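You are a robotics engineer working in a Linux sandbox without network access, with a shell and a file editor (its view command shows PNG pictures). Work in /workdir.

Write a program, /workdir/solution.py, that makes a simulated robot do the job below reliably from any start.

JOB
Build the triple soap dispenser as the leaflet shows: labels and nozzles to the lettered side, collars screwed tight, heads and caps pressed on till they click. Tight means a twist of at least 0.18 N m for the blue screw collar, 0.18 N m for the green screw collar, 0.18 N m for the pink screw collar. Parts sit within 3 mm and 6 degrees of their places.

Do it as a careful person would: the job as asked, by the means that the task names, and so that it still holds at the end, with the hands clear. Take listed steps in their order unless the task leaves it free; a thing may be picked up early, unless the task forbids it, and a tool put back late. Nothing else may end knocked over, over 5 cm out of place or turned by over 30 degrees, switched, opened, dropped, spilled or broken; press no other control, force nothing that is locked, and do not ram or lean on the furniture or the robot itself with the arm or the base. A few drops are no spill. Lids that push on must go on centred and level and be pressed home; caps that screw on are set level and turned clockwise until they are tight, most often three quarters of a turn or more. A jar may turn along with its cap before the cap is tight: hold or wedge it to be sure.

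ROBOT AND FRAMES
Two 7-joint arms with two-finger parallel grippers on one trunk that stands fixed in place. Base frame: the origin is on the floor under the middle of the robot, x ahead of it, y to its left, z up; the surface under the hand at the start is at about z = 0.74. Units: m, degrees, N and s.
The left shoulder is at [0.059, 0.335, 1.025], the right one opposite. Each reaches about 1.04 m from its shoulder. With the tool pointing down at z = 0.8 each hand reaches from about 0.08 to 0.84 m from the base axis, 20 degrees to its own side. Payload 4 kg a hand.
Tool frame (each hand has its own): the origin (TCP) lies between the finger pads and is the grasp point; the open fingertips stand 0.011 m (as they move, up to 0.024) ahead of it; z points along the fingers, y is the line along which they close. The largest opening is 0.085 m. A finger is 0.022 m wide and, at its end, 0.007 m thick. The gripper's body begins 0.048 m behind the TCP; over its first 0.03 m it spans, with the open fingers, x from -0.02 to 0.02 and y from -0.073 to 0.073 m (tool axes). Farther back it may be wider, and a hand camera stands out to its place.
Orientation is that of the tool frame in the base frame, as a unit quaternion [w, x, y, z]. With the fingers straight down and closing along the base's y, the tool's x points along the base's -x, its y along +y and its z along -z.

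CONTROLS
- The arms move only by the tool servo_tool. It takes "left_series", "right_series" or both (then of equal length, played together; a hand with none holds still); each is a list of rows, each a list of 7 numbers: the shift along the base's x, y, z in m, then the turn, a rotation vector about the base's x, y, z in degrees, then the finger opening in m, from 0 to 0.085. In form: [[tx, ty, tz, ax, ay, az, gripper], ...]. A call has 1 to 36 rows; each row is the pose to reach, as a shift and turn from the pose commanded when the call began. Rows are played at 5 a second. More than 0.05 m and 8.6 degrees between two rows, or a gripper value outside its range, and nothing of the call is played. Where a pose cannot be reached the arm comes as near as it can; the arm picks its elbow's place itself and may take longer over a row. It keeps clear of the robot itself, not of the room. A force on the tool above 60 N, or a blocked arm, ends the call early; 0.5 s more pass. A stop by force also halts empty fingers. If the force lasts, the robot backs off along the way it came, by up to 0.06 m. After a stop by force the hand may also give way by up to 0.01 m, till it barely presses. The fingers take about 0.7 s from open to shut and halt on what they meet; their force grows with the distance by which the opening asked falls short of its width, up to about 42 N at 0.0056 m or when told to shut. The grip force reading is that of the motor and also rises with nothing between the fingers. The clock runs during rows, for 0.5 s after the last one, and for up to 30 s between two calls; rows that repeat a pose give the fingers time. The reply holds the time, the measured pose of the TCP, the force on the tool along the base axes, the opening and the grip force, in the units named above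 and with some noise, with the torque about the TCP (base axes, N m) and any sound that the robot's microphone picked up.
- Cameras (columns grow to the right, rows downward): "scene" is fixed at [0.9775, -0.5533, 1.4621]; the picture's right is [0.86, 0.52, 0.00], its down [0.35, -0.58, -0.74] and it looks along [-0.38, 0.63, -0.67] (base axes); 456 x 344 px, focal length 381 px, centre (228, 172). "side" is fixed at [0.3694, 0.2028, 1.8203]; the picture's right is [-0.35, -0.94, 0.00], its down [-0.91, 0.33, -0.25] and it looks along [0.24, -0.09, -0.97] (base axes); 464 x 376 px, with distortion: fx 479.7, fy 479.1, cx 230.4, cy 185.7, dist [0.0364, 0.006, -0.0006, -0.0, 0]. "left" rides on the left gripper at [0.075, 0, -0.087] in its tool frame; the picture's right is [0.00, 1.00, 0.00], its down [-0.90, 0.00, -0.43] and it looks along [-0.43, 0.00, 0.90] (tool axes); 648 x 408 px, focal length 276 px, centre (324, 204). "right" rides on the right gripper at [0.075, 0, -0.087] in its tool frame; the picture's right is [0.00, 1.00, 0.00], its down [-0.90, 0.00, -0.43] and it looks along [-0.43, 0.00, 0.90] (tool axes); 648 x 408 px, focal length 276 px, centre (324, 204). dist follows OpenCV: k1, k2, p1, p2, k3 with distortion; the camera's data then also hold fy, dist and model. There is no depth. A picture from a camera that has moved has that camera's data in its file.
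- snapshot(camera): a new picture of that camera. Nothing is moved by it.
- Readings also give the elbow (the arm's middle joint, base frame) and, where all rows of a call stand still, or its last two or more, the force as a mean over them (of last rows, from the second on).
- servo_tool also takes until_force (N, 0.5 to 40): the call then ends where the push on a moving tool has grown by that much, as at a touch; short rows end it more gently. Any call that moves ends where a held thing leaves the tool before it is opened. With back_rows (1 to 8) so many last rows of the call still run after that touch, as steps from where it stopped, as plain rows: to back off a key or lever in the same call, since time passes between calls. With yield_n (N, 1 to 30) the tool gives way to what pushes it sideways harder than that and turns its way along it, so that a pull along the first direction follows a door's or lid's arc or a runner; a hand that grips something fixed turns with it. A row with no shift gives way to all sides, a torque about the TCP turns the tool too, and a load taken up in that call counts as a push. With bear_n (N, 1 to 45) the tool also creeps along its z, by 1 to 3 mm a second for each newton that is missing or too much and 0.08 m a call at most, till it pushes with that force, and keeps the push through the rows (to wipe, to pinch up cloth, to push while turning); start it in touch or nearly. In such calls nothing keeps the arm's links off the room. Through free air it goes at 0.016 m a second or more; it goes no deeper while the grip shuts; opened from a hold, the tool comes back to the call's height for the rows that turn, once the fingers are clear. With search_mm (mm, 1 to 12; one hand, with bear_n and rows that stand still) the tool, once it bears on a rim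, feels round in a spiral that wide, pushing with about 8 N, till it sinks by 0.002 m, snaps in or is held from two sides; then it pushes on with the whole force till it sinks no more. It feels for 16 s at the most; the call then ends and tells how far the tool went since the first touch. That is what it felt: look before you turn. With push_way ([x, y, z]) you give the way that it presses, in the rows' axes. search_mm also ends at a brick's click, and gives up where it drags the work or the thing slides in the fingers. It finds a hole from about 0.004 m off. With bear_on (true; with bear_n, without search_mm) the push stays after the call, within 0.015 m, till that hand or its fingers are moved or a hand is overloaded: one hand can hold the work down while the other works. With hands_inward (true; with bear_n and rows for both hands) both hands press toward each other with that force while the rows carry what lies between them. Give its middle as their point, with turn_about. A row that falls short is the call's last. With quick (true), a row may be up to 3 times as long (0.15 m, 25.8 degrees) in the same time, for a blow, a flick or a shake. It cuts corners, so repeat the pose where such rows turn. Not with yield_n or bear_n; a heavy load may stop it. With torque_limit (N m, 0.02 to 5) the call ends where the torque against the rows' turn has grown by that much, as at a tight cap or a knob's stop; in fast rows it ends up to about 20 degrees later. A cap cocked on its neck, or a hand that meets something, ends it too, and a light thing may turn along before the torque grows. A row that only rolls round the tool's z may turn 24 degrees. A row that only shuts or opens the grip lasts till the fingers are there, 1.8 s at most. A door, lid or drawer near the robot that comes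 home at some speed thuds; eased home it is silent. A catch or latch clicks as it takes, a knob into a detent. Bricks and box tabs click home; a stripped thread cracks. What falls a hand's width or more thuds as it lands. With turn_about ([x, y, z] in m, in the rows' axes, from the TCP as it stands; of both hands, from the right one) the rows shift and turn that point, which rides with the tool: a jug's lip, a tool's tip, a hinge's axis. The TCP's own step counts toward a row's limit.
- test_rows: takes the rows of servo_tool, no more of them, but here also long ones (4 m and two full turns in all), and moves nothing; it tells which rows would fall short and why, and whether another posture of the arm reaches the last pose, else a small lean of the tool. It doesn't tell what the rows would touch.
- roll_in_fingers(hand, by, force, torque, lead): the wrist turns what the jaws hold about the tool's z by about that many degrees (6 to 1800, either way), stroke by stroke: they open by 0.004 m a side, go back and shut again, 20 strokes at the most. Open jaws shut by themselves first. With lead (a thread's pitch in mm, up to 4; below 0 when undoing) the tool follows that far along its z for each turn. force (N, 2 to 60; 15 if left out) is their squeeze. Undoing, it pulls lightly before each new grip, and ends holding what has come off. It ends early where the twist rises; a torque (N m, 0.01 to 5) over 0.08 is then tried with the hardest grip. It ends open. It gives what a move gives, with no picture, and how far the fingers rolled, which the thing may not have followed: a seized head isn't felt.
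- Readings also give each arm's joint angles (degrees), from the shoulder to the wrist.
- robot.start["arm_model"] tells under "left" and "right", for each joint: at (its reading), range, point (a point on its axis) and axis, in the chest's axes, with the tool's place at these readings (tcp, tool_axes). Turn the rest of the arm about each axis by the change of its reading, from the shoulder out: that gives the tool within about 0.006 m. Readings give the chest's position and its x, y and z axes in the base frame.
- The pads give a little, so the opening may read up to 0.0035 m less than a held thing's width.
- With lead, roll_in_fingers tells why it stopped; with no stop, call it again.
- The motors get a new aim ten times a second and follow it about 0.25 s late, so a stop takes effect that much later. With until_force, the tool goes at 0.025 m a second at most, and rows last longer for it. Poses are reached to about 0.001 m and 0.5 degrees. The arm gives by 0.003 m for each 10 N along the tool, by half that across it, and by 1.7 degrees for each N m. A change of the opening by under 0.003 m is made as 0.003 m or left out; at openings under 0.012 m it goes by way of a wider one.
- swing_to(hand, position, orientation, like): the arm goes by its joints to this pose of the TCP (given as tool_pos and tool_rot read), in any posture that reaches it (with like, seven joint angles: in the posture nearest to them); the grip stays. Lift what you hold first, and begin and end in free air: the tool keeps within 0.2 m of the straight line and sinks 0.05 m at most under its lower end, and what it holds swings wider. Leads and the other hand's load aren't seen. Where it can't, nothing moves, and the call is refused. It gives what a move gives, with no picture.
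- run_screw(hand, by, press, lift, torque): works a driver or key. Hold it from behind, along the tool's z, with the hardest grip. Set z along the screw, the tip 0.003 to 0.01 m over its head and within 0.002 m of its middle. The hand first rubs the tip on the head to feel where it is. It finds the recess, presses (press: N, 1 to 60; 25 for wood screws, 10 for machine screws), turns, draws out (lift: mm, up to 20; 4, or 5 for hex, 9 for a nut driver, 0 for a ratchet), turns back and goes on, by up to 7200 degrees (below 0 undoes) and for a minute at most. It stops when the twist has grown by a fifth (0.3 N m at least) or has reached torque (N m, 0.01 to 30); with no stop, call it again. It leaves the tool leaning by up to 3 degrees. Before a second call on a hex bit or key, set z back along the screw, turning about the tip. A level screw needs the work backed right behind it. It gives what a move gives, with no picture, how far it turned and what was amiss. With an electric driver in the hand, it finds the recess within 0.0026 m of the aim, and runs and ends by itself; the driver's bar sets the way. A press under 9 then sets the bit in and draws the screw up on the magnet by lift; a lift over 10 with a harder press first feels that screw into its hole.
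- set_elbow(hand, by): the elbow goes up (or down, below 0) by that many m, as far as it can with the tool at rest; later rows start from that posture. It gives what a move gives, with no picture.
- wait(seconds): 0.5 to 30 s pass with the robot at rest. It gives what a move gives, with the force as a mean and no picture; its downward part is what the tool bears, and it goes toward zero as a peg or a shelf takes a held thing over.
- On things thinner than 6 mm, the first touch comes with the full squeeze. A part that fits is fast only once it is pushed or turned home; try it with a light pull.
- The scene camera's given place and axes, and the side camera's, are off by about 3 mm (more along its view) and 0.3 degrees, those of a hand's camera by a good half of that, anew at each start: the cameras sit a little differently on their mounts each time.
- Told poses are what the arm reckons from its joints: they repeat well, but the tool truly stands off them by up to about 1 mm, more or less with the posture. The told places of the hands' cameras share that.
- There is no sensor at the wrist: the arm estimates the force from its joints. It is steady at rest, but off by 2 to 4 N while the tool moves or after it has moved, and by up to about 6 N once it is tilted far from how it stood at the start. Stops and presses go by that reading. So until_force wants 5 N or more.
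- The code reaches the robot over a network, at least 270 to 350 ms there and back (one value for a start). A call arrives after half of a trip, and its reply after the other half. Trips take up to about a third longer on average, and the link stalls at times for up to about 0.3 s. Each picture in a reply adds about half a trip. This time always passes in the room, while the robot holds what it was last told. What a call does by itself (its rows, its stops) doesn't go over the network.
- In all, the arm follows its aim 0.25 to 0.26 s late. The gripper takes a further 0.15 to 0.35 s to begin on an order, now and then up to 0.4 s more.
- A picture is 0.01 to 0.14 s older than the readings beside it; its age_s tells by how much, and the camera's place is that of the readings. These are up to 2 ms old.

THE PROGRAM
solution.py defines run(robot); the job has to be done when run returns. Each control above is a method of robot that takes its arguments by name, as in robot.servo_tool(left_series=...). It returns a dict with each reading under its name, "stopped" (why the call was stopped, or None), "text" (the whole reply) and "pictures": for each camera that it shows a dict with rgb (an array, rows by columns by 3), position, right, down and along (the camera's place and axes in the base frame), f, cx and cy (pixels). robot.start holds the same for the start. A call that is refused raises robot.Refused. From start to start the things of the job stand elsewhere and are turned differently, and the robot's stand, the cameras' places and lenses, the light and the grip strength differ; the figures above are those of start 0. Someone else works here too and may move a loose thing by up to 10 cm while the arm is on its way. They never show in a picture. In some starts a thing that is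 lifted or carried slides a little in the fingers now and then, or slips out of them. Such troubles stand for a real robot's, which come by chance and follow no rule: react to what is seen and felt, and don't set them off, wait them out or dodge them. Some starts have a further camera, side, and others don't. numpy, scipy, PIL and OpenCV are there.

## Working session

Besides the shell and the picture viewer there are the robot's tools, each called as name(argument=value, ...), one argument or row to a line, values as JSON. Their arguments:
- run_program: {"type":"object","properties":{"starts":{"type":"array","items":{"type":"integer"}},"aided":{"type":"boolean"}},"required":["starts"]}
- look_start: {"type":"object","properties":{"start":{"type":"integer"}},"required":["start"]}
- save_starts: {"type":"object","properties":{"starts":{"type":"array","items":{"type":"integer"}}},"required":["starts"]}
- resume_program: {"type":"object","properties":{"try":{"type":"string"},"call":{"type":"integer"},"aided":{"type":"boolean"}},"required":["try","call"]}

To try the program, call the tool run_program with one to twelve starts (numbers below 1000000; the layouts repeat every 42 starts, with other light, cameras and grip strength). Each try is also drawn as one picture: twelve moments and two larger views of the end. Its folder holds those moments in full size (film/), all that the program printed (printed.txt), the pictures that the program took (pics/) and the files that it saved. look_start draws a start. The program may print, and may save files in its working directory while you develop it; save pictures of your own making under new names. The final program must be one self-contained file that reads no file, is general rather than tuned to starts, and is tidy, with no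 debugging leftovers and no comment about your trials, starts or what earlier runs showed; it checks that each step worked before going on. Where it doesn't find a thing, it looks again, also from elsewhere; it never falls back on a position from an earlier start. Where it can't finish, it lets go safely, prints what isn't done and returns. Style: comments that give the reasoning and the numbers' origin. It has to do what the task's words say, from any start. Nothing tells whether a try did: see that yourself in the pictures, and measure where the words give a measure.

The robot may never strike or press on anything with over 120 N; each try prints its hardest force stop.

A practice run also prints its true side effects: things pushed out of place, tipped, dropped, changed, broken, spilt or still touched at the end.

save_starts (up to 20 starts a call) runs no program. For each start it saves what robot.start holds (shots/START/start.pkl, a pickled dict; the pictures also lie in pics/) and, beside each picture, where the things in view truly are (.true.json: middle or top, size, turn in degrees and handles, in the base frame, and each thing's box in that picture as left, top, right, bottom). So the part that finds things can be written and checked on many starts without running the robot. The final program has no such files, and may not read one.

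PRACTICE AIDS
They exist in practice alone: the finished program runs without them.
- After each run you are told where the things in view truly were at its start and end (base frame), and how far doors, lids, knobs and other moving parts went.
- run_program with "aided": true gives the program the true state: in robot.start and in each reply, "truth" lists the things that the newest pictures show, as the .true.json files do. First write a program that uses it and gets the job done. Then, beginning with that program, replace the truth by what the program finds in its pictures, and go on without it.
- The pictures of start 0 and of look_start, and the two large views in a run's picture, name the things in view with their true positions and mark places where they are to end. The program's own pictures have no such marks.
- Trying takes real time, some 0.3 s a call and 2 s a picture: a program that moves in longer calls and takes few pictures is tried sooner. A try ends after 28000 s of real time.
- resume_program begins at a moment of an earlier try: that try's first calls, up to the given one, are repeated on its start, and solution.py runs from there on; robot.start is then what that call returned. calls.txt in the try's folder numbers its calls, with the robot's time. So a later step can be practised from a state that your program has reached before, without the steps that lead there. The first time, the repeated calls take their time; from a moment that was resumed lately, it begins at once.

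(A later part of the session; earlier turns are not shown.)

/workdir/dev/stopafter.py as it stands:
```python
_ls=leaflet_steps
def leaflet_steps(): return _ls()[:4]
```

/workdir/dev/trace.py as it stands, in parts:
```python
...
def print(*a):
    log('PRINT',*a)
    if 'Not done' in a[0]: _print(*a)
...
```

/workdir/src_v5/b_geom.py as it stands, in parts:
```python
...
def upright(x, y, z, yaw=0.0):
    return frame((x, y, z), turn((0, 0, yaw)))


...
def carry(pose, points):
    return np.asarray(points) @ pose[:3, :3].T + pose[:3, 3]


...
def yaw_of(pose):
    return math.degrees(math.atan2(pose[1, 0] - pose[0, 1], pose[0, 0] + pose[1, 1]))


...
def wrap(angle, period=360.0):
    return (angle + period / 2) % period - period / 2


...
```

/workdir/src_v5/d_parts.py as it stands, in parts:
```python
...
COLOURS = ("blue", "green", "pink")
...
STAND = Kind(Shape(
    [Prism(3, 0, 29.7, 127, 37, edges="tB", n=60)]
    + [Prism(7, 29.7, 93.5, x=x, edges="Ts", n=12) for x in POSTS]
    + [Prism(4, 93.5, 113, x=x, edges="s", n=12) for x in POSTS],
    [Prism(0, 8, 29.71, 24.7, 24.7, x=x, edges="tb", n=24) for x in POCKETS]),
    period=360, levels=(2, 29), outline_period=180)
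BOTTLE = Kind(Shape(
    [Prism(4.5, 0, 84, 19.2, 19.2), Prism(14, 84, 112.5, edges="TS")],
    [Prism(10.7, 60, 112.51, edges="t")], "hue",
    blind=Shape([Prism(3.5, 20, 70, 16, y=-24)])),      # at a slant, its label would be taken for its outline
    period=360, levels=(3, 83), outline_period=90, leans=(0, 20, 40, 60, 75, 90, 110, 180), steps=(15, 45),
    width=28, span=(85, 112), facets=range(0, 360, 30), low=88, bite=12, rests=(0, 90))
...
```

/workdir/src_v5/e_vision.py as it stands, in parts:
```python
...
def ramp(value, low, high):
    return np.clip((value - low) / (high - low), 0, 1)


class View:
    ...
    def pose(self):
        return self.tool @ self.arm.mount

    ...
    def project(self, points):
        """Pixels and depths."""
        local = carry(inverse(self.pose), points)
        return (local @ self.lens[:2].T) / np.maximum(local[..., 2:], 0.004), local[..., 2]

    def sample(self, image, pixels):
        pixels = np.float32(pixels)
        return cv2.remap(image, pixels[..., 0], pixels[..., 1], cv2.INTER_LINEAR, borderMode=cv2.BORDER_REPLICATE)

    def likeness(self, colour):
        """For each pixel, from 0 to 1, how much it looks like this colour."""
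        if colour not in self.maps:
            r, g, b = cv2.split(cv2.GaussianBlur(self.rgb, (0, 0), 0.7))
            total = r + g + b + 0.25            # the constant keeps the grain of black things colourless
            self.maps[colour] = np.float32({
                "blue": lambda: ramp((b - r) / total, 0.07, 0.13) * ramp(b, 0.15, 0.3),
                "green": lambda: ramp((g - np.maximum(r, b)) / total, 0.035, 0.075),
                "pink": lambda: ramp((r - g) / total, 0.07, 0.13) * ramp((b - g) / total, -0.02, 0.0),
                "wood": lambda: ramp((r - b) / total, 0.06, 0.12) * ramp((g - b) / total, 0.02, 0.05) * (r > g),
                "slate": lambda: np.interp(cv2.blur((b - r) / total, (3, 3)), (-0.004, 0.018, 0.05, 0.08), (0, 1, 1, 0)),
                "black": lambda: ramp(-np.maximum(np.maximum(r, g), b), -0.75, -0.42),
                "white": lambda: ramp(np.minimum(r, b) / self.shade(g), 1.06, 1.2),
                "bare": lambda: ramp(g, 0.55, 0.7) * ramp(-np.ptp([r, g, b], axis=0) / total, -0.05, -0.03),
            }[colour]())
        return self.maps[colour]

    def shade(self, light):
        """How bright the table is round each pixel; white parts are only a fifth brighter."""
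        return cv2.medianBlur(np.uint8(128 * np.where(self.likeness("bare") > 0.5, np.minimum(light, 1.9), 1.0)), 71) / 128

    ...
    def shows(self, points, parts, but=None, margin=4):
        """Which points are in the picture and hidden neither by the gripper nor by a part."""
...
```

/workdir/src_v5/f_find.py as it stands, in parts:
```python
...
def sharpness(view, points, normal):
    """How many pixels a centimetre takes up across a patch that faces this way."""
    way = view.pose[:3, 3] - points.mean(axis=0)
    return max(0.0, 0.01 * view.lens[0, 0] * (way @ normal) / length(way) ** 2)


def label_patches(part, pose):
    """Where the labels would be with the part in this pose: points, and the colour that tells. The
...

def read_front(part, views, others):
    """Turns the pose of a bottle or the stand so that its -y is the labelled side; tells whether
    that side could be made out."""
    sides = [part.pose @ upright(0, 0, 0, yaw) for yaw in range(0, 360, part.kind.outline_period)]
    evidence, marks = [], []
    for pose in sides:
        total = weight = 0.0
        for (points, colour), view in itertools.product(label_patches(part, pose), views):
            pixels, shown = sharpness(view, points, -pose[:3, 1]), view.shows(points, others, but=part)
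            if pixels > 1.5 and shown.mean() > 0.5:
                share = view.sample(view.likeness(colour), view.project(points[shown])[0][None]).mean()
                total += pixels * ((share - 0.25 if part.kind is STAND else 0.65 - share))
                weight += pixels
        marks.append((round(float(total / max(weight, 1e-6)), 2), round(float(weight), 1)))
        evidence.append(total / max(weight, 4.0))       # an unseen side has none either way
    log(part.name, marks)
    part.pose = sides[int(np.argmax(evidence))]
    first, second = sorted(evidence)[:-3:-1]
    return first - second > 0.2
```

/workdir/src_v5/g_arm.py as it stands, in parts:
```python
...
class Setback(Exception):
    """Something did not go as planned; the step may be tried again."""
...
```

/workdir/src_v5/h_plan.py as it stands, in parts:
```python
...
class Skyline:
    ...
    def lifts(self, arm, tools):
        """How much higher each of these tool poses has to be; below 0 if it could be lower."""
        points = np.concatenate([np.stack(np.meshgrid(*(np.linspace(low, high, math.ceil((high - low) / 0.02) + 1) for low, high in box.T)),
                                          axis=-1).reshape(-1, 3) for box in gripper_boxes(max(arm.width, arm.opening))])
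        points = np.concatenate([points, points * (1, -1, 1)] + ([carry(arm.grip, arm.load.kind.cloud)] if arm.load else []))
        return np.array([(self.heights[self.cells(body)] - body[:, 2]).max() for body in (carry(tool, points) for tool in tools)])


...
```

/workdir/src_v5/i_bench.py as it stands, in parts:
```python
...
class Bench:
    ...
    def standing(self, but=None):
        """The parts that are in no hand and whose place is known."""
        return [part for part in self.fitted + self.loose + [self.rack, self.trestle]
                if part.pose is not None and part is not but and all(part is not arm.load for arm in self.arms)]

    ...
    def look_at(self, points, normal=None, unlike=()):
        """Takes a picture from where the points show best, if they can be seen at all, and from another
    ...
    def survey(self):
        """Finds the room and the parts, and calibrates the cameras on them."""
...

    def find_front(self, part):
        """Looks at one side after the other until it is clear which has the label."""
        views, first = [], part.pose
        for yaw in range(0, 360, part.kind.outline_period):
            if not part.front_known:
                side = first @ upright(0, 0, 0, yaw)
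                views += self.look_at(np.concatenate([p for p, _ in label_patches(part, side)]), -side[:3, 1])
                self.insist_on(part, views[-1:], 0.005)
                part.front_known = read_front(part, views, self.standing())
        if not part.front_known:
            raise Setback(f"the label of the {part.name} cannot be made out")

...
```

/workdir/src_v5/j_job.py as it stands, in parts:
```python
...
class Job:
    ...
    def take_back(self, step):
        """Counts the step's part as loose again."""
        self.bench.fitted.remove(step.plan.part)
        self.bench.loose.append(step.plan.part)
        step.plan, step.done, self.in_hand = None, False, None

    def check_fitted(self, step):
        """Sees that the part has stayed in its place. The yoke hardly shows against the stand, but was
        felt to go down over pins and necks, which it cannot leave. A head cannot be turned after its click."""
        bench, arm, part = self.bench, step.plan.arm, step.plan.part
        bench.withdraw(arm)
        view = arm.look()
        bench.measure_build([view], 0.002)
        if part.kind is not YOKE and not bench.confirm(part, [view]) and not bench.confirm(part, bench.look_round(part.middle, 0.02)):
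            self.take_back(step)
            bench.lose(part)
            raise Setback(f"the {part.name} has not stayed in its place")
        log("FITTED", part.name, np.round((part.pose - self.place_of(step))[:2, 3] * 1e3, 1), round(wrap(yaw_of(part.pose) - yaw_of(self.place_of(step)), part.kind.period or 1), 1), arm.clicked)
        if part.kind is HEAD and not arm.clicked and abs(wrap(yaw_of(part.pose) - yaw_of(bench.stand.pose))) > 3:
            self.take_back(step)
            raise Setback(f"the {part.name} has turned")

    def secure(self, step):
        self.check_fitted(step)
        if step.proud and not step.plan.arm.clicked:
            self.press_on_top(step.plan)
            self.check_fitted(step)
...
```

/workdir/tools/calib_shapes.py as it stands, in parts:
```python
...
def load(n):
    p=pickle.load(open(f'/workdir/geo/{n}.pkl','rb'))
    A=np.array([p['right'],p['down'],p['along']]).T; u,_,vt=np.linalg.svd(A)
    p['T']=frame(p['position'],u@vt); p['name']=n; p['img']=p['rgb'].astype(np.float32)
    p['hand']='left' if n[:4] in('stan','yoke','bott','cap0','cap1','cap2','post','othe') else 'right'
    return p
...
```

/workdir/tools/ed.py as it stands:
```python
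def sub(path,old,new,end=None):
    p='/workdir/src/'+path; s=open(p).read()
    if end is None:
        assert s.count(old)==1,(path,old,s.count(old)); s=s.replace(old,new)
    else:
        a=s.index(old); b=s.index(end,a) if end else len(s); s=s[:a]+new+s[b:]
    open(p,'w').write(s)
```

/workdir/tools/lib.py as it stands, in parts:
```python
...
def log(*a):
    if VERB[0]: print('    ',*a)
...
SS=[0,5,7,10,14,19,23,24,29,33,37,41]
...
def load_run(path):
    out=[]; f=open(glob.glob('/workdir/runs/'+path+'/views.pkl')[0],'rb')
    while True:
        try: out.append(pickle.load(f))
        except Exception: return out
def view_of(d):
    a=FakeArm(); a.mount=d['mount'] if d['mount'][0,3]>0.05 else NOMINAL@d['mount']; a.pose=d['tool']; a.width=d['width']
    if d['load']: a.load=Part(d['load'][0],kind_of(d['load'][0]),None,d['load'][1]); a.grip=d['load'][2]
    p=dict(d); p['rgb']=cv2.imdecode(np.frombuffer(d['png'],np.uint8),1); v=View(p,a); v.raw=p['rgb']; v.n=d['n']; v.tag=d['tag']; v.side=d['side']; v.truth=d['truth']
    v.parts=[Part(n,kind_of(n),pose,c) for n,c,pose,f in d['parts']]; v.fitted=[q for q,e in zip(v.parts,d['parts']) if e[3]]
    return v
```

```bash
cd /workdir && export OMP_NUM_THREADS=1 OPENBLAS_NUM_THREADS=1 && cat > /tmp/e1.py <<'EOF'
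exec(open('/workdir/tools/ed.py').read())
sub('e_vision.py','''                "white": lambda: ramp(np.minimum(r, b) / self.shade(g), 1.06, 1.2),
''','''                "white": lambda: ramp(np.minimum(r, b) / self.shade(g), 1.06, 1.2),
                "light": lambda: ramp(np.minimum(np.minimum(r, g), b), 0.3, 0.45),
''')
s=open('/workdir/src/f_find.py').read()
s=s[:s.index('def read_front(')]+'''def label_evidence(part, pose, views, others):
    """Up to 0.7 if the labels show on the -y side of this pose, and down to -0.35 if that side shows
    plain. A side that is unseen, or so deep in shade that it has lost its colour, gives 0."""
    total = weight = 0.0
    for (points, colour), view in itertools.product(label_patches(part, pose), views):
        pixels, shown = sharpness(view, points, -pose[:3, 1]), view.shows(points, others, but=part)
        if pixels > 1.5 and shown.mean() > 0.5:
            at = view.project(points[shown])[0][None]
            coloured, light = (view.sample(view.likeness(look), at) for look in (colour, "light"))
            signs = coloured - 0.25 if part.kind is STAND else 0.65 * light * (1 - coloured) - 0.35 * coloured
            total, weight = total + pixels * signs.mean(), weight + pixels
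    return total / max(weight, 4.0)


def read_front(part, views, others):
    """Turns the pose of a bottle or the stand so that its -y is the labelled side; tells whether
    that side could be made out, by its label or by all the others being plain."""
    sides = [part.pose @ upright(0, 0, 0, yaw) for yaw in range(0, 360, part.kind.outline_period)]
    evidence = [label_evidence(part, pose, views, others) for pose in sides]
    log(part.name, np.round(evidence, 2))
    part.pose = sides[int(np.argmax(evidence))]
    first, second = sorted(evidence)[:-3:-1]
    return first - second > 0.2
'''
open('/workdir/src/f_find.py','w').write(s)
sub('i_bench.py','''    def find_front(self, part):
''','''    def look_at_side(self, part, pose):
        """A view, if one can be had, of where the labels would be with the part in about this pose."""
        points = np.concatenate([points for points, _ in label_patches(part, pose)])
        return self.look_at(points - 0.005 * pose[:3, 1], -pose[:3, 1])

    def find_front(self, part):
''')
sub('i_bench.py','''                side = first @ upright(0, 0, 0, yaw)
                views += self.look_at(np.concatenate([p for p, _ in label_patches(part, side)]), -side[:3, 1])
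''','''                views += self.look_at_side(part, first @ upright(0, 0, 0, yaw))
''')
sub('j_job.py','''            raise Setback(f"the {part.name} has turned")
''','''            raise Setback(f"the {part.name} has turned")
        if part.kind is BOTTLE and label_evidence(part, part.pose, bench.look_at_side(part, part.pose), bench.standing()) < -0.2:
            self.take_back(step)
            part.front_known = False
            raise Setback(f"the label of the {part.name} is not on the lettered side")
''')
EOF
python3 /tmp/e1.py; cat > tools/labelstat.py <<'EOF'
exec(open('/workdir/tools/lib.py').read())
rows=[]
for run in sorted(glob.glob('/workdir/runs/03[5-7]_*/views.pkl')):
    name=run.split('/')[-2]
    if name=='035_start131': continue
    for d in load_run(name):
        if d['tag'] not in('take','put','check_fitted','look_at') or d['n']>60: continue
        v=view_of(d)
        for p in v.fitted if not name.startswith('037') else [q for q in v.parts if q.kind is BOTTLE and 26<=d['n']<=28 and q.colour=='green']:
            if p.kind is not BOTTLE: continue
            pose0=p.pose
            if name.startswith('037'): pose0=upright(*p.pose[:3,3],yaw_of(p.pose)+90*round(wrap(-82-yaw_of(p.pose))/90))
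            for k in range(4):
                e=label_evidence(p,pose0@upright(0,0,0,90*k),[v],v.parts)
                if e: rows.append((k==0,p.colour,e,name,d['n']))
for s in SS:
    V,arms,P=survey(s); parts=list(P.values())
    for p in parts:
        if p.kind is BOTTLE:
            ev=[label_evidence(p,p.pose@upright(0,0,0,90*k),[v for v in V if v.tag!='scene'],parts) for k in range(4)]
            for k in range(4):
                if ev[k]: rows.append((k==0,'survey',ev[k],s,0))
for col in COLOURS+('survey',):
    for lab_ in (True,False):
        R=np.array([r[2] for r in rows if r[0]==lab_ and r[1]==col])
        print(col,'label' if lab_ else 'wall',len(R),np.round(np.percentile(R,[0,1,10,50,90,99,100]),2))
print([r for r in rows if not r[0] and r[2]>0.05])
EOF
python3 tools/labelstat.py
```

```text
blue label 48 [0.25 0.25 0.27 0.4  0.58 0.62 0.64]
blue wall 114 [-0.35 -0.35 -0.35 -0.24 -0.13 -0.01 -0.01]
green label 44 [0.24 0.24 0.26 0.37 0.62 0.64 0.65]
green wall 81 [-0.35 -0.35 -0.35 -0.24 -0.04  0.03  0.09]
pink label 25 [0.22 0.22 0.25 0.31 0.62 0.64 0.64]
pink wall 48 [-0.35 -0.35 -0.35 -0.21 -0.07 -0.    0.  ]
survey label 16 [0.35 0.36 0.41 0.52 0.61 0.62 0.62]
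survey wall 67 [-0.35 -0.35 -0.35 -0.35 -0.2  -0.14 -0.13]
[(False, 'green', np.float64(0.092974953353405), '035_start138', 31)]
```

```bash
cd /workdir && export OMP_NUM_THREADS=1 OPENBLAS_NUM_THREADS=1 && cat > /tmp/e2.py <<'EOF'
exec(open('/workdir/tools/ed.py').read())
sub('h_plan.py','''        """How much higher each of these tool poses has to be; below 0 if it could be lower."""
''','''        """How much higher each of these tool poses has to be; below 0 if it could be lower. A bottle
        gets 12 mm more, since it can slide by 24 mm before its neck leaves the pads."""
''')
sub('h_plan.py','''        points = np.concatenate([points, points * (1, -1, 1)] + ([carry(arm.grip, arm.load.kind.cloud)] if arm.load else []))
''','''        points = np.concatenate([points, points * (1, -1, 1)])
        if arm.load:
            sag = 0.012 if arm.load.kind is BOTTLE else 0.0
            points = np.concatenate([points, carry(arm.grip, arm.load.kind.cloud - (0, 0, sag))])
''')
EOF
python3 /tmp/e2.py; tools/build.sh dev/trace.py dev/resume.py dev/stopafter.py
```

```text
(no output)
```

resume_program(
  try="035_start131",
  call=105,
)

```text
start 131: the program ran to its end; ended at 572 s after 202 calls; force stops 0; side effects: none; picture: runs/038_start131/film.png
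truly, at the start (base frame, m): dispenser stand middle [0.563, 0.109, 0.796], turned -82.0 degrees; blue dispenser bottle middle [0.687, 0.108, 0.796], turned 159.0 degrees; pump insert middle [0.605, -0.13, 0.812], turned -116.0 degrees; green dispenser bottle middle [0.399, 0.339, 0.796], turned -18.0 degrees; pump insert middle [0.583, -0.175, 0.812], turned -116.0 degrees; pink dispenser bottle middle [0.42, 0.168, 0.796], turned -119.0 degrees; pump insert middle [0.561, -0.22, 0.812], turned -116.0 degrees; yoke plate middle [0.535, 0.416, 0.758], turned -100.0 degrees; blue screw collar middle [0.653, -0.338, 0.749], turned -92.0 degrees; blue pump head middle [0.446, -0.316, 0.75], turned 137.0 degrees; green screw collar middle [0.417, -0.036, 0.749], turned 109.0 degrees; green pump head middle [0.666, 0.024, 0.75], turned -132.0 degrees; pink screw collar middle [0.423, -0.126, 0.749], turned 174.0 degrees; pink pump head middle [0.396, 0.072, 0.75], turned -162.0 degrees; lock cap middle [0.692, 0.191, 0.749], turned 99.0 degrees; lock cap middle [0.701, 0.512, 0.749], turned 62.0 degrees
truly, at the end (base frame, m): dispenser stand middle [0.563, 0.109, 0.796], turned -82.0 degrees; blue dispenser bottle middle [0.554, 0.175, 0.804], turned -82.0 degrees; pump insert middle [0.605, -0.13, 0.812], turned -116.0 degrees; green dispenser bottle middle [0.563, 0.108, 0.804], turned -82.0 degrees; pump insert middle [0.583, -0.175, 0.812], turned -116.0 degrees; pink dispenser bottle middle [0.572, 0.041, 0.804], turned -82.0 degrees; pump insert middle [0.561, -0.22, 0.812], turned -116.0 degrees; yoke plate middle [0.563, 0.108, 0.838], turned -82.0 degrees; blue screw collar middle [0.653, -0.338, 0.749], turned -92.0 degrees; blue pump head middle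 [0.446, -0.316, 0.75], turned 137.0 degrees; green screw collar middle [0.417, -0.036, 0.749], turned 109.0 degrees; green pump head middle [0.666, 0.024, 0.75], turned -132.0 degrees; pink screw collar middle [0.423, -0.126, 0.749], turned 174.0 degrees; pink pump head middle [0.396, 0.072, 0.75], turned -162.0 degrees; lock cap middle [0.692, 0.191, 0.749], turned 99.0 degrees; lock cap middle [0.701, 0.512, 0.749], turned 62.0 degrees
t 572.0 fitted 4
```

```bash
cd /workdir && rm -rf src_v5 && cp -r src src_v5 && python3 -c "import black" 2>&1 | tail -1; python3 -c "import yapf" 2>&1 | tail -1; python3 --version; for f in src/*.py; do echo -n "$f: "; grep -v '^ *log(' $f | awk 'length>120' | wc -l; done; grep -n "log(" src/*.py | grep -v ':[0-9]*: *log(' 
```

```text
ModuleNotFoundError: No module named 'black'
ModuleNotFoundError: No module named 'yapf'
Python 3.13.15
src/a_head.py: 0
src/b_geom.py: 0
src/c_shape.py: 2
src/d_parts.py: 2
src/e_vision.py: 4
src/f_fallen.py: 8
src/f_find.py: 6
src/g_arm.py: 6
src/h_plan.py: 8
src/i_bench.py: 11
src/j_job.py: 13
```

```bash
cd /workdir && for f in src/*.py; do awk -v f=$(basename $f) 'length>120 && $1 !~ /^log\(/ {print f":"NR": "$0}' $f; done
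```

```text
c_shape.py:17:         self.corners = np.array([[*(self.mid + np.sign(p) * self.half + p), z] for p in round_corner for z in (self.z0, self.z1)])
c_shape.py:129:                                                  s.out[:, 0], 0 * one, hole * one, (letter.isupper() and not hole) * one]))
d_parts.py:25:     def __init__(self, shape, period=0, rest=0.0, levels=(), outline_period=None, leans=range(0, 181, 30), steps=(30, 30),
d_parts.py:60:      Prism(13.4, 78, 80, edges="tB", n=24), Prism(6.9, 80, 102, edges="ts", n=16), Prism(3.7, 102, 120, edges="ts", n=12)]),
e_vision.py:18:         self.lens = np.array([[picture["f"], 0, picture["cx"] - 0.5], [0, picture["f"], picture["cy"] - 0.5], [0, 0, 1]])
e_vision.py:58:                 "slate": lambda: np.interp(cv2.blur((b - r) / total, (3, 3)), (-0.004, 0.018, 0.05, 0.08), (0, 1, 1, 0)),
e_vision.py:68:         return cv2.medianBlur(np.uint8(128 * np.where(self.likeness("bare") > 0.5, np.minimum(light, 1.9), 1.0)), 71) / 128
e_vision.py:142:         peak = (answer >= np.roll(answer, 1, axis=1)) & (answer >= np.roll(answer, -1, axis=1)) & (np.abs(steps) <= reach)
f_fallen.py:7:     alike = [other for other in known if part.colour in (other.colour, "black") or (other.kind, part.colour) == (BOTTLE, "white")]
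f_fallen.py:21:         inner, outer = (cv2.GaussianBlur(filled, (0, 0), spread * part.kind.girth / ground.cell) for spread in (0.6, 2.4))
f_fallen.py:41:         likeness = view.sample(cv2.GaussianBlur(view.likeness(part.colour), (0, 0), 0.4 * view.lens[0, 0] / self.scale), pixels)
f_fallen.py:46:         level = self.eye + (points - self.eye) * np.clip((middle[2] - self.eye[2]) / (points[..., 2:] - self.eye[2]), 0.3, 1)
f_fallen.py:73:             votes = sum(cv2.remap(cv2.filter2D(window.votes, -1, window.outline(kind, pose)[20:-20, 20:-20], borderType=cv2.BORDER_CONSTANT),
f_fallen.py:90:             bore, face = (np.median(view.sample(view.rgb, view.project(carry(part.pose, r * ring + (0, 0, z)))[0][None]))
f_fallen.py:116:             fit = Fit([trial], views, known, (reach, reach, reach, *np.divide(kind.steps, 2)[[0, 0, 1]] * (1, 1, bool(kind.period))),
f_fallen.py:137:         if Fit([trial], views, known, on_table(0.002, 3 if part.kind.period else 0, 0.002), 0.002).support > support - 0.08:
f_find.py:68:         self.gaps = ground.cell * (cv2.distanceTransform(1 - clutter, cv2.DIST_L2, 3) - cv2.distanceTransform(clutter, cv2.DIST_L2, 3))
f_find.py:77:         self.cloud = np.array(rim + [(*xy, TABLE + z) for xy, low, top in zip(ground.xy[::2, ::2][height > 0], lowest[height > 0], height[height > 0])
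f_find.py:81:         return tuple(np.moveaxis(np.clip(np.int32((xy - self.ground.corner) / self.ground.cell), 0, np.subtract(self.ground.shape, 1)), -1, 0))
f_find.py:113:             share, found = (cv2.filter2D(image, -1, zone, borderType=cv2.BORDER_CONSTANT) for image in (seen, filled * seen))
f_find.py:155:         return [(carry(pose, np.array([(x + dx, -40.5, z) for dx in range(-20, 21, 5) for z in (13, 15, 17)]) / 1e3), colour)
f_find.py:157:     return [(carry(pose, np.array([(x, -24.2, z) for x in (-10, -5, 0, 5, 10) for z in range(32, 61, 7)]) / 1e3), part.colour)]
g_arm.py:108:         forearm, down = (np.array([*arm[:2] / length(arm[:2]) * math.cos(angle), math.sin(angle)]) for angle in (slope, slope - math.pi / 2))
g_arm.py:109:         return math.degrees(math.acos(np.clip(forearm @ pose[:3, 2], -1, 1))), math.degrees(math.asin(np.clip(down @ pose[:3, 2], -1, 1)))
g_arm.py:130:         return sum(length(pose[:2, 3] - other[:2, 3]) < 0.04 and length(turn_between(pose, other)) < 25 for other in self.shunned)
g_arm.py:167:         return [frame(start[:3, 3] + t * (goal[:3, 3] - start[:3, 3]), turn(t * turn_between(start, goal)) @ start[:3, :3])
g_arm.py:214:             self.play(self.path([self.above(pose, max(0.0, self.pose[2, 3] - pose[2, 3])) for pose in route[reached::-1]]))
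g_arm.py:284:         flipped the arm cannot find its way out again. So it is then swung into a plain posture, away from wall and shelf."""
h_plan.py:86:         cost = np.maximum(fall, 0) / (0.001 if kind is HEAD and lean < 45 else 0.003) + np.maximum(13 - contact, 0) / 2 + np.maximum(0.004 - gap, 0) / 0.002 + np.abs(aside) / 0.02
h_plan.py:90:             fitting = (k for k in np.argsort(cost) if groups[k] == group and cost[k] < np.inf and suits(kind, centred @ frame(shifts[k])))
h_plan.py:91:             holds += [(cost[k] + 10 * abs(taking[2, 1]), centred @ frame(shifts[k])) for k in itertools.islice(fitting, 1)]
h_plan.py:114:     return (4 * (1 - room / 0.02) ** 2 + ((180 - lean_of(tool)) / 28) ** 2 + (max(0.0, arm.stretch(top) - 0.68) / 0.024) ** 2
h_plan.py:115:             + max(0.0, 0.36 - arm.stretch(tool)) / 0.04 + max(0.0, 30 - arm.bend(tool)[1]) / 8 + max(0.0, arm.bend(top)[0] - 90) / 10
h_plan.py:199:         points = np.concatenate([np.stack(np.meshgrid(*(np.linspace(low, high, math.ceil((high - low) / 0.02) + 1) for low, high in box.T)),
h_plan.py:200:                                           axis=-1).reshape(-1, 3) for box in gripper_boxes(max(arm.width, arm.opening))])
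h_plan.py:205:         return np.array([(self.heights[self.cells(body)] - body[:, 2]).max() for body in (carry(tool, points) for tool in tools)])
i_bench.py:21:         self.loose = ([Part(colour + " bottle", BOTTLE, colour=colour) for colour in COLOURS] + [Part("yoke", YOKE, colour="slate")]
i_bench.py:24:                       + [Part("cap", CAP, colour="black") for _ in POSTS] + [Part("insert", INSERT, colour="white") for _ in SLOTS])
i_bench.py:101:                 tools = [arm.facing((*(middle[:2] + shift), z), roll, tilt) for shift in itertools.product(np.linspace(-0.16, 0.16, 5), repeat=2)
i_bench.py:105:                 if arm.reaches(tool) and tool[2, 3] <= CEILING and (arm.load or arm.berth(tool) > 0.22) and not arm.mishaps(tool):
i_bench.py:121:         points, views = np.array([point + r * heading(angle) for angle in range(0, 360, 45) for r in (radius / 3, radius)]), []
i_bench.py:193:                 if new and (self.examine(part, new[0], refuted) if part.kind.width else self.spot(part, views, self.room.area)):
i_bench.py:241:             fits = [self.fit_build(views, 0.008, move, not self.yoked) for move in [np.eye(4)] + self.likely_moves(views)]
i_bench.py:253:         fit = Fit([trial], views, self.standing(part), on_table(reach, yaw), reach, frame(part.middle)) if views else None
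i_bench.py:266:             white = [view.sample(view.likeness("bare"), view.project(ring)[0][None])[0][view.shows(ring, self.standing(), part)] for view in views]
i_bench.py:283:                 if shown.mean() > 0.6 and view.sample(view.likeness(part.colour), view.project(points[shown])[0][None]).mean() < (
i_bench.py:330:             fit = Fit(view.held, [view], self.standing(), freedom, 0.003, upright(*carry(view.held[0].pose, (0, 0, kind.low)), tool_yaw(arm.pose)))
j_job.py:170:         plan = best_plan(plans, lambda hold: [resting(part.kind, hold, lean, xy, yaw) for xy in spots for yaw in range(0, 360, 30)],
j_job.py:188:             key = (*np.round(there.middle[:2], 2), *np.round(end[:2, 2], 1), round(yaw_of(end) / 20) if part.kind.period else 0)
j_job.py:197:                 best = cheapest([best, self.aside(self.takings(part, lean, thorough=True), lean, helps if part.stands or lean > 45 else lambda end: True)])
j_job.py:204:         """A plan, if there is one, and whether it leads into the step's place. Where no one grip suits both ends, or the
j_job.py:212:         plan = cheapest(self.onward(step, part, 9) for part in parts) or cheapest(self.onward(step, part, math.inf) for part in parts)
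j_job.py:280:                        + [other.kind.shape.distance(carry(inverse(other.pose), points + shift)).min() for other in bench.standing(part)])
j_job.py:321:             outline = np.array([(x, y, 0.001) for x in np.linspace(-1, 1, 7) * part.kind.shape.radius * 0.7 for y in (-0.024, 0, 0.024)])
j_job.py:369:         if part.kind is not YOKE and not bench.confirm(part, [view]) and not bench.confirm(part, bench.look_round(part.middle, 0.02)):
j_job.py:377:         if part.kind is BOTTLE and label_evidence(part, part.pose, bench.look_at_side(part, part.pose), bench.standing()) < -0.2:
j_job.py:408:             free = [arm.reaches(low @ hold) and arm.reaches(shifted(low @ hold, z=0.07)) and arm.stretch(low @ hold) > 0.32
j_job.py:412:                     worth = count - abs(tilt) / 2.5 - abs(first + count / 2 - 18) / 4 - 10 * abs(arm.stretch(low @ holds[first]) - 0.52)
j_job.py:422:         arm.move(shifted(arm.pose, z=0.004), shifted(collar.pose @ holds[0], z=0.004), collar.pose @ holds[0], within=0.001, if_needed=True)
j_job.py:427:         poses = [shifted(collar.pose @ hold, z=-0.0005 - way * PITCH * 8 * k / 360) for k, hold in enumerate(holds[:-2])]
```

```bash
cd /workdir && cat tools/ed.py; cat tools/t_fallen.py | head -30; cat tools/refound.py | head -30
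```

```text
def sub(path,old,new,end=None):
    p='/workdir/src/'+path; s=open(p).read()
    if end is None:
        assert s.count(old)==1,(path,old,s.count(old)); s=s.replace(old,new)
    else:
        a=s.index(old); b=s.index(end,a) if end else len(s); s=s[:a]+new+s[b:]
    open(p,'w').write(s)
import sys; sys.path.insert(0,'/workdir/tools')
from lib import *
C=pickle.load(open('/workdir/cases.pkl','rb'))
class R:
    def free(s,xy): return np.ones(xy.shape[:-1])
sel=[int(a) for a in sys.argv[1:]] or range(len(C)); ims=[]
for i in sel:
    c=C[i]; V=[view_of(d) for d in c['ds']]; K=kind_of(c['name'])
    p=Part(c['name'],K,None,{'cap':'black','insert':'white','yoke':'slate'}.get(c['name'],c['name'].split()[0])); known=V[0].parts
    t=time.time(); amount,pt=sighting(p,V,known,R(),(*(c['c'][:2]-.06),*(c['c'][:2]+.06)))
    L=[]; import lib; lib.log=lambda *a:L.append(a[1])
    ok=recognise(p,V,known,pt); pose=p.pose=p.pose if ok else frame(pt); sup,fill=L[0][0][1],L[0][0][3]
    e=carry(pose,(0,-0.012*(K is HEAD),K.shape.height/2))-c['c']
    bad=length(e)>.003 or abs(lean_of(pose)-c['tilt'])>8
    gap=min([L[0][0][0]-l[0] for l in L[0] if abs(l[4]-L[0][0][4])>30]+[1])
    if bad or len(sel)<15 or sup<.6 or gap<.1 or amount<.3: print(i,c['name'],f"amt {amount:.2f} sup {sup:.2f} fill {fill:.2f} gap {gap:.2f} err",np.round(e*1e3,1),round(lean_of(pose)),c['tilt'],f"{time.time()-t:.1f}s",'BAD'*bad)
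    if bad or len(sel)<15: ims+=[lab(overlay(v,[p],c['c'],h:=(44 if K.shape.height<.05 else 110),88/h,others=known),i) for v in V]
if ims: cv2.imwrite('/tmp/m.png',mont(ims,6))
exec(open('/workdir/tools/rebench.py').read())
import re,time
for run in sys.argv[1:]:
    L=open(f'/workdir/runs/{run}/log.txt').read().split('\n')
    for k,l in enumerate(L):
        if 'REFOUND' in l:
            ns=[int(m[1]) for m in (re.search(r'# (\d+) \w+ look_at',x) for x in L[:k]) if m][-3:]
            job,b,D=rebench(run,ns[-1]); views=[view_of(D[n]) for n in ns]
            if b.yoked: continue
            fits=sorted([b.fit_build(views,0.008,m,True) for m in [np.eye(4)]+b.likely_moves(views)],key=lambda e:-e[0].support)
            t=[t for n in ns for t in D[n]['truth'] if 'stand' in t['name']][0]
            err=[(round(f.support,2),round(length((m@b.stand.pose)[:2,3]-t['centre'][:2])*1e3)) for f,m in fits]
            print(run[-3:],ns[0],len(b.fitted),err[0],fits[0][0].count,[e for e in err if e[1]>2][:1]); b.move_build(fits[0][1]); VERB[0]=1
            for p in b.fitted[1:]: b.askew(p,views)
            VERB[0]=0
```

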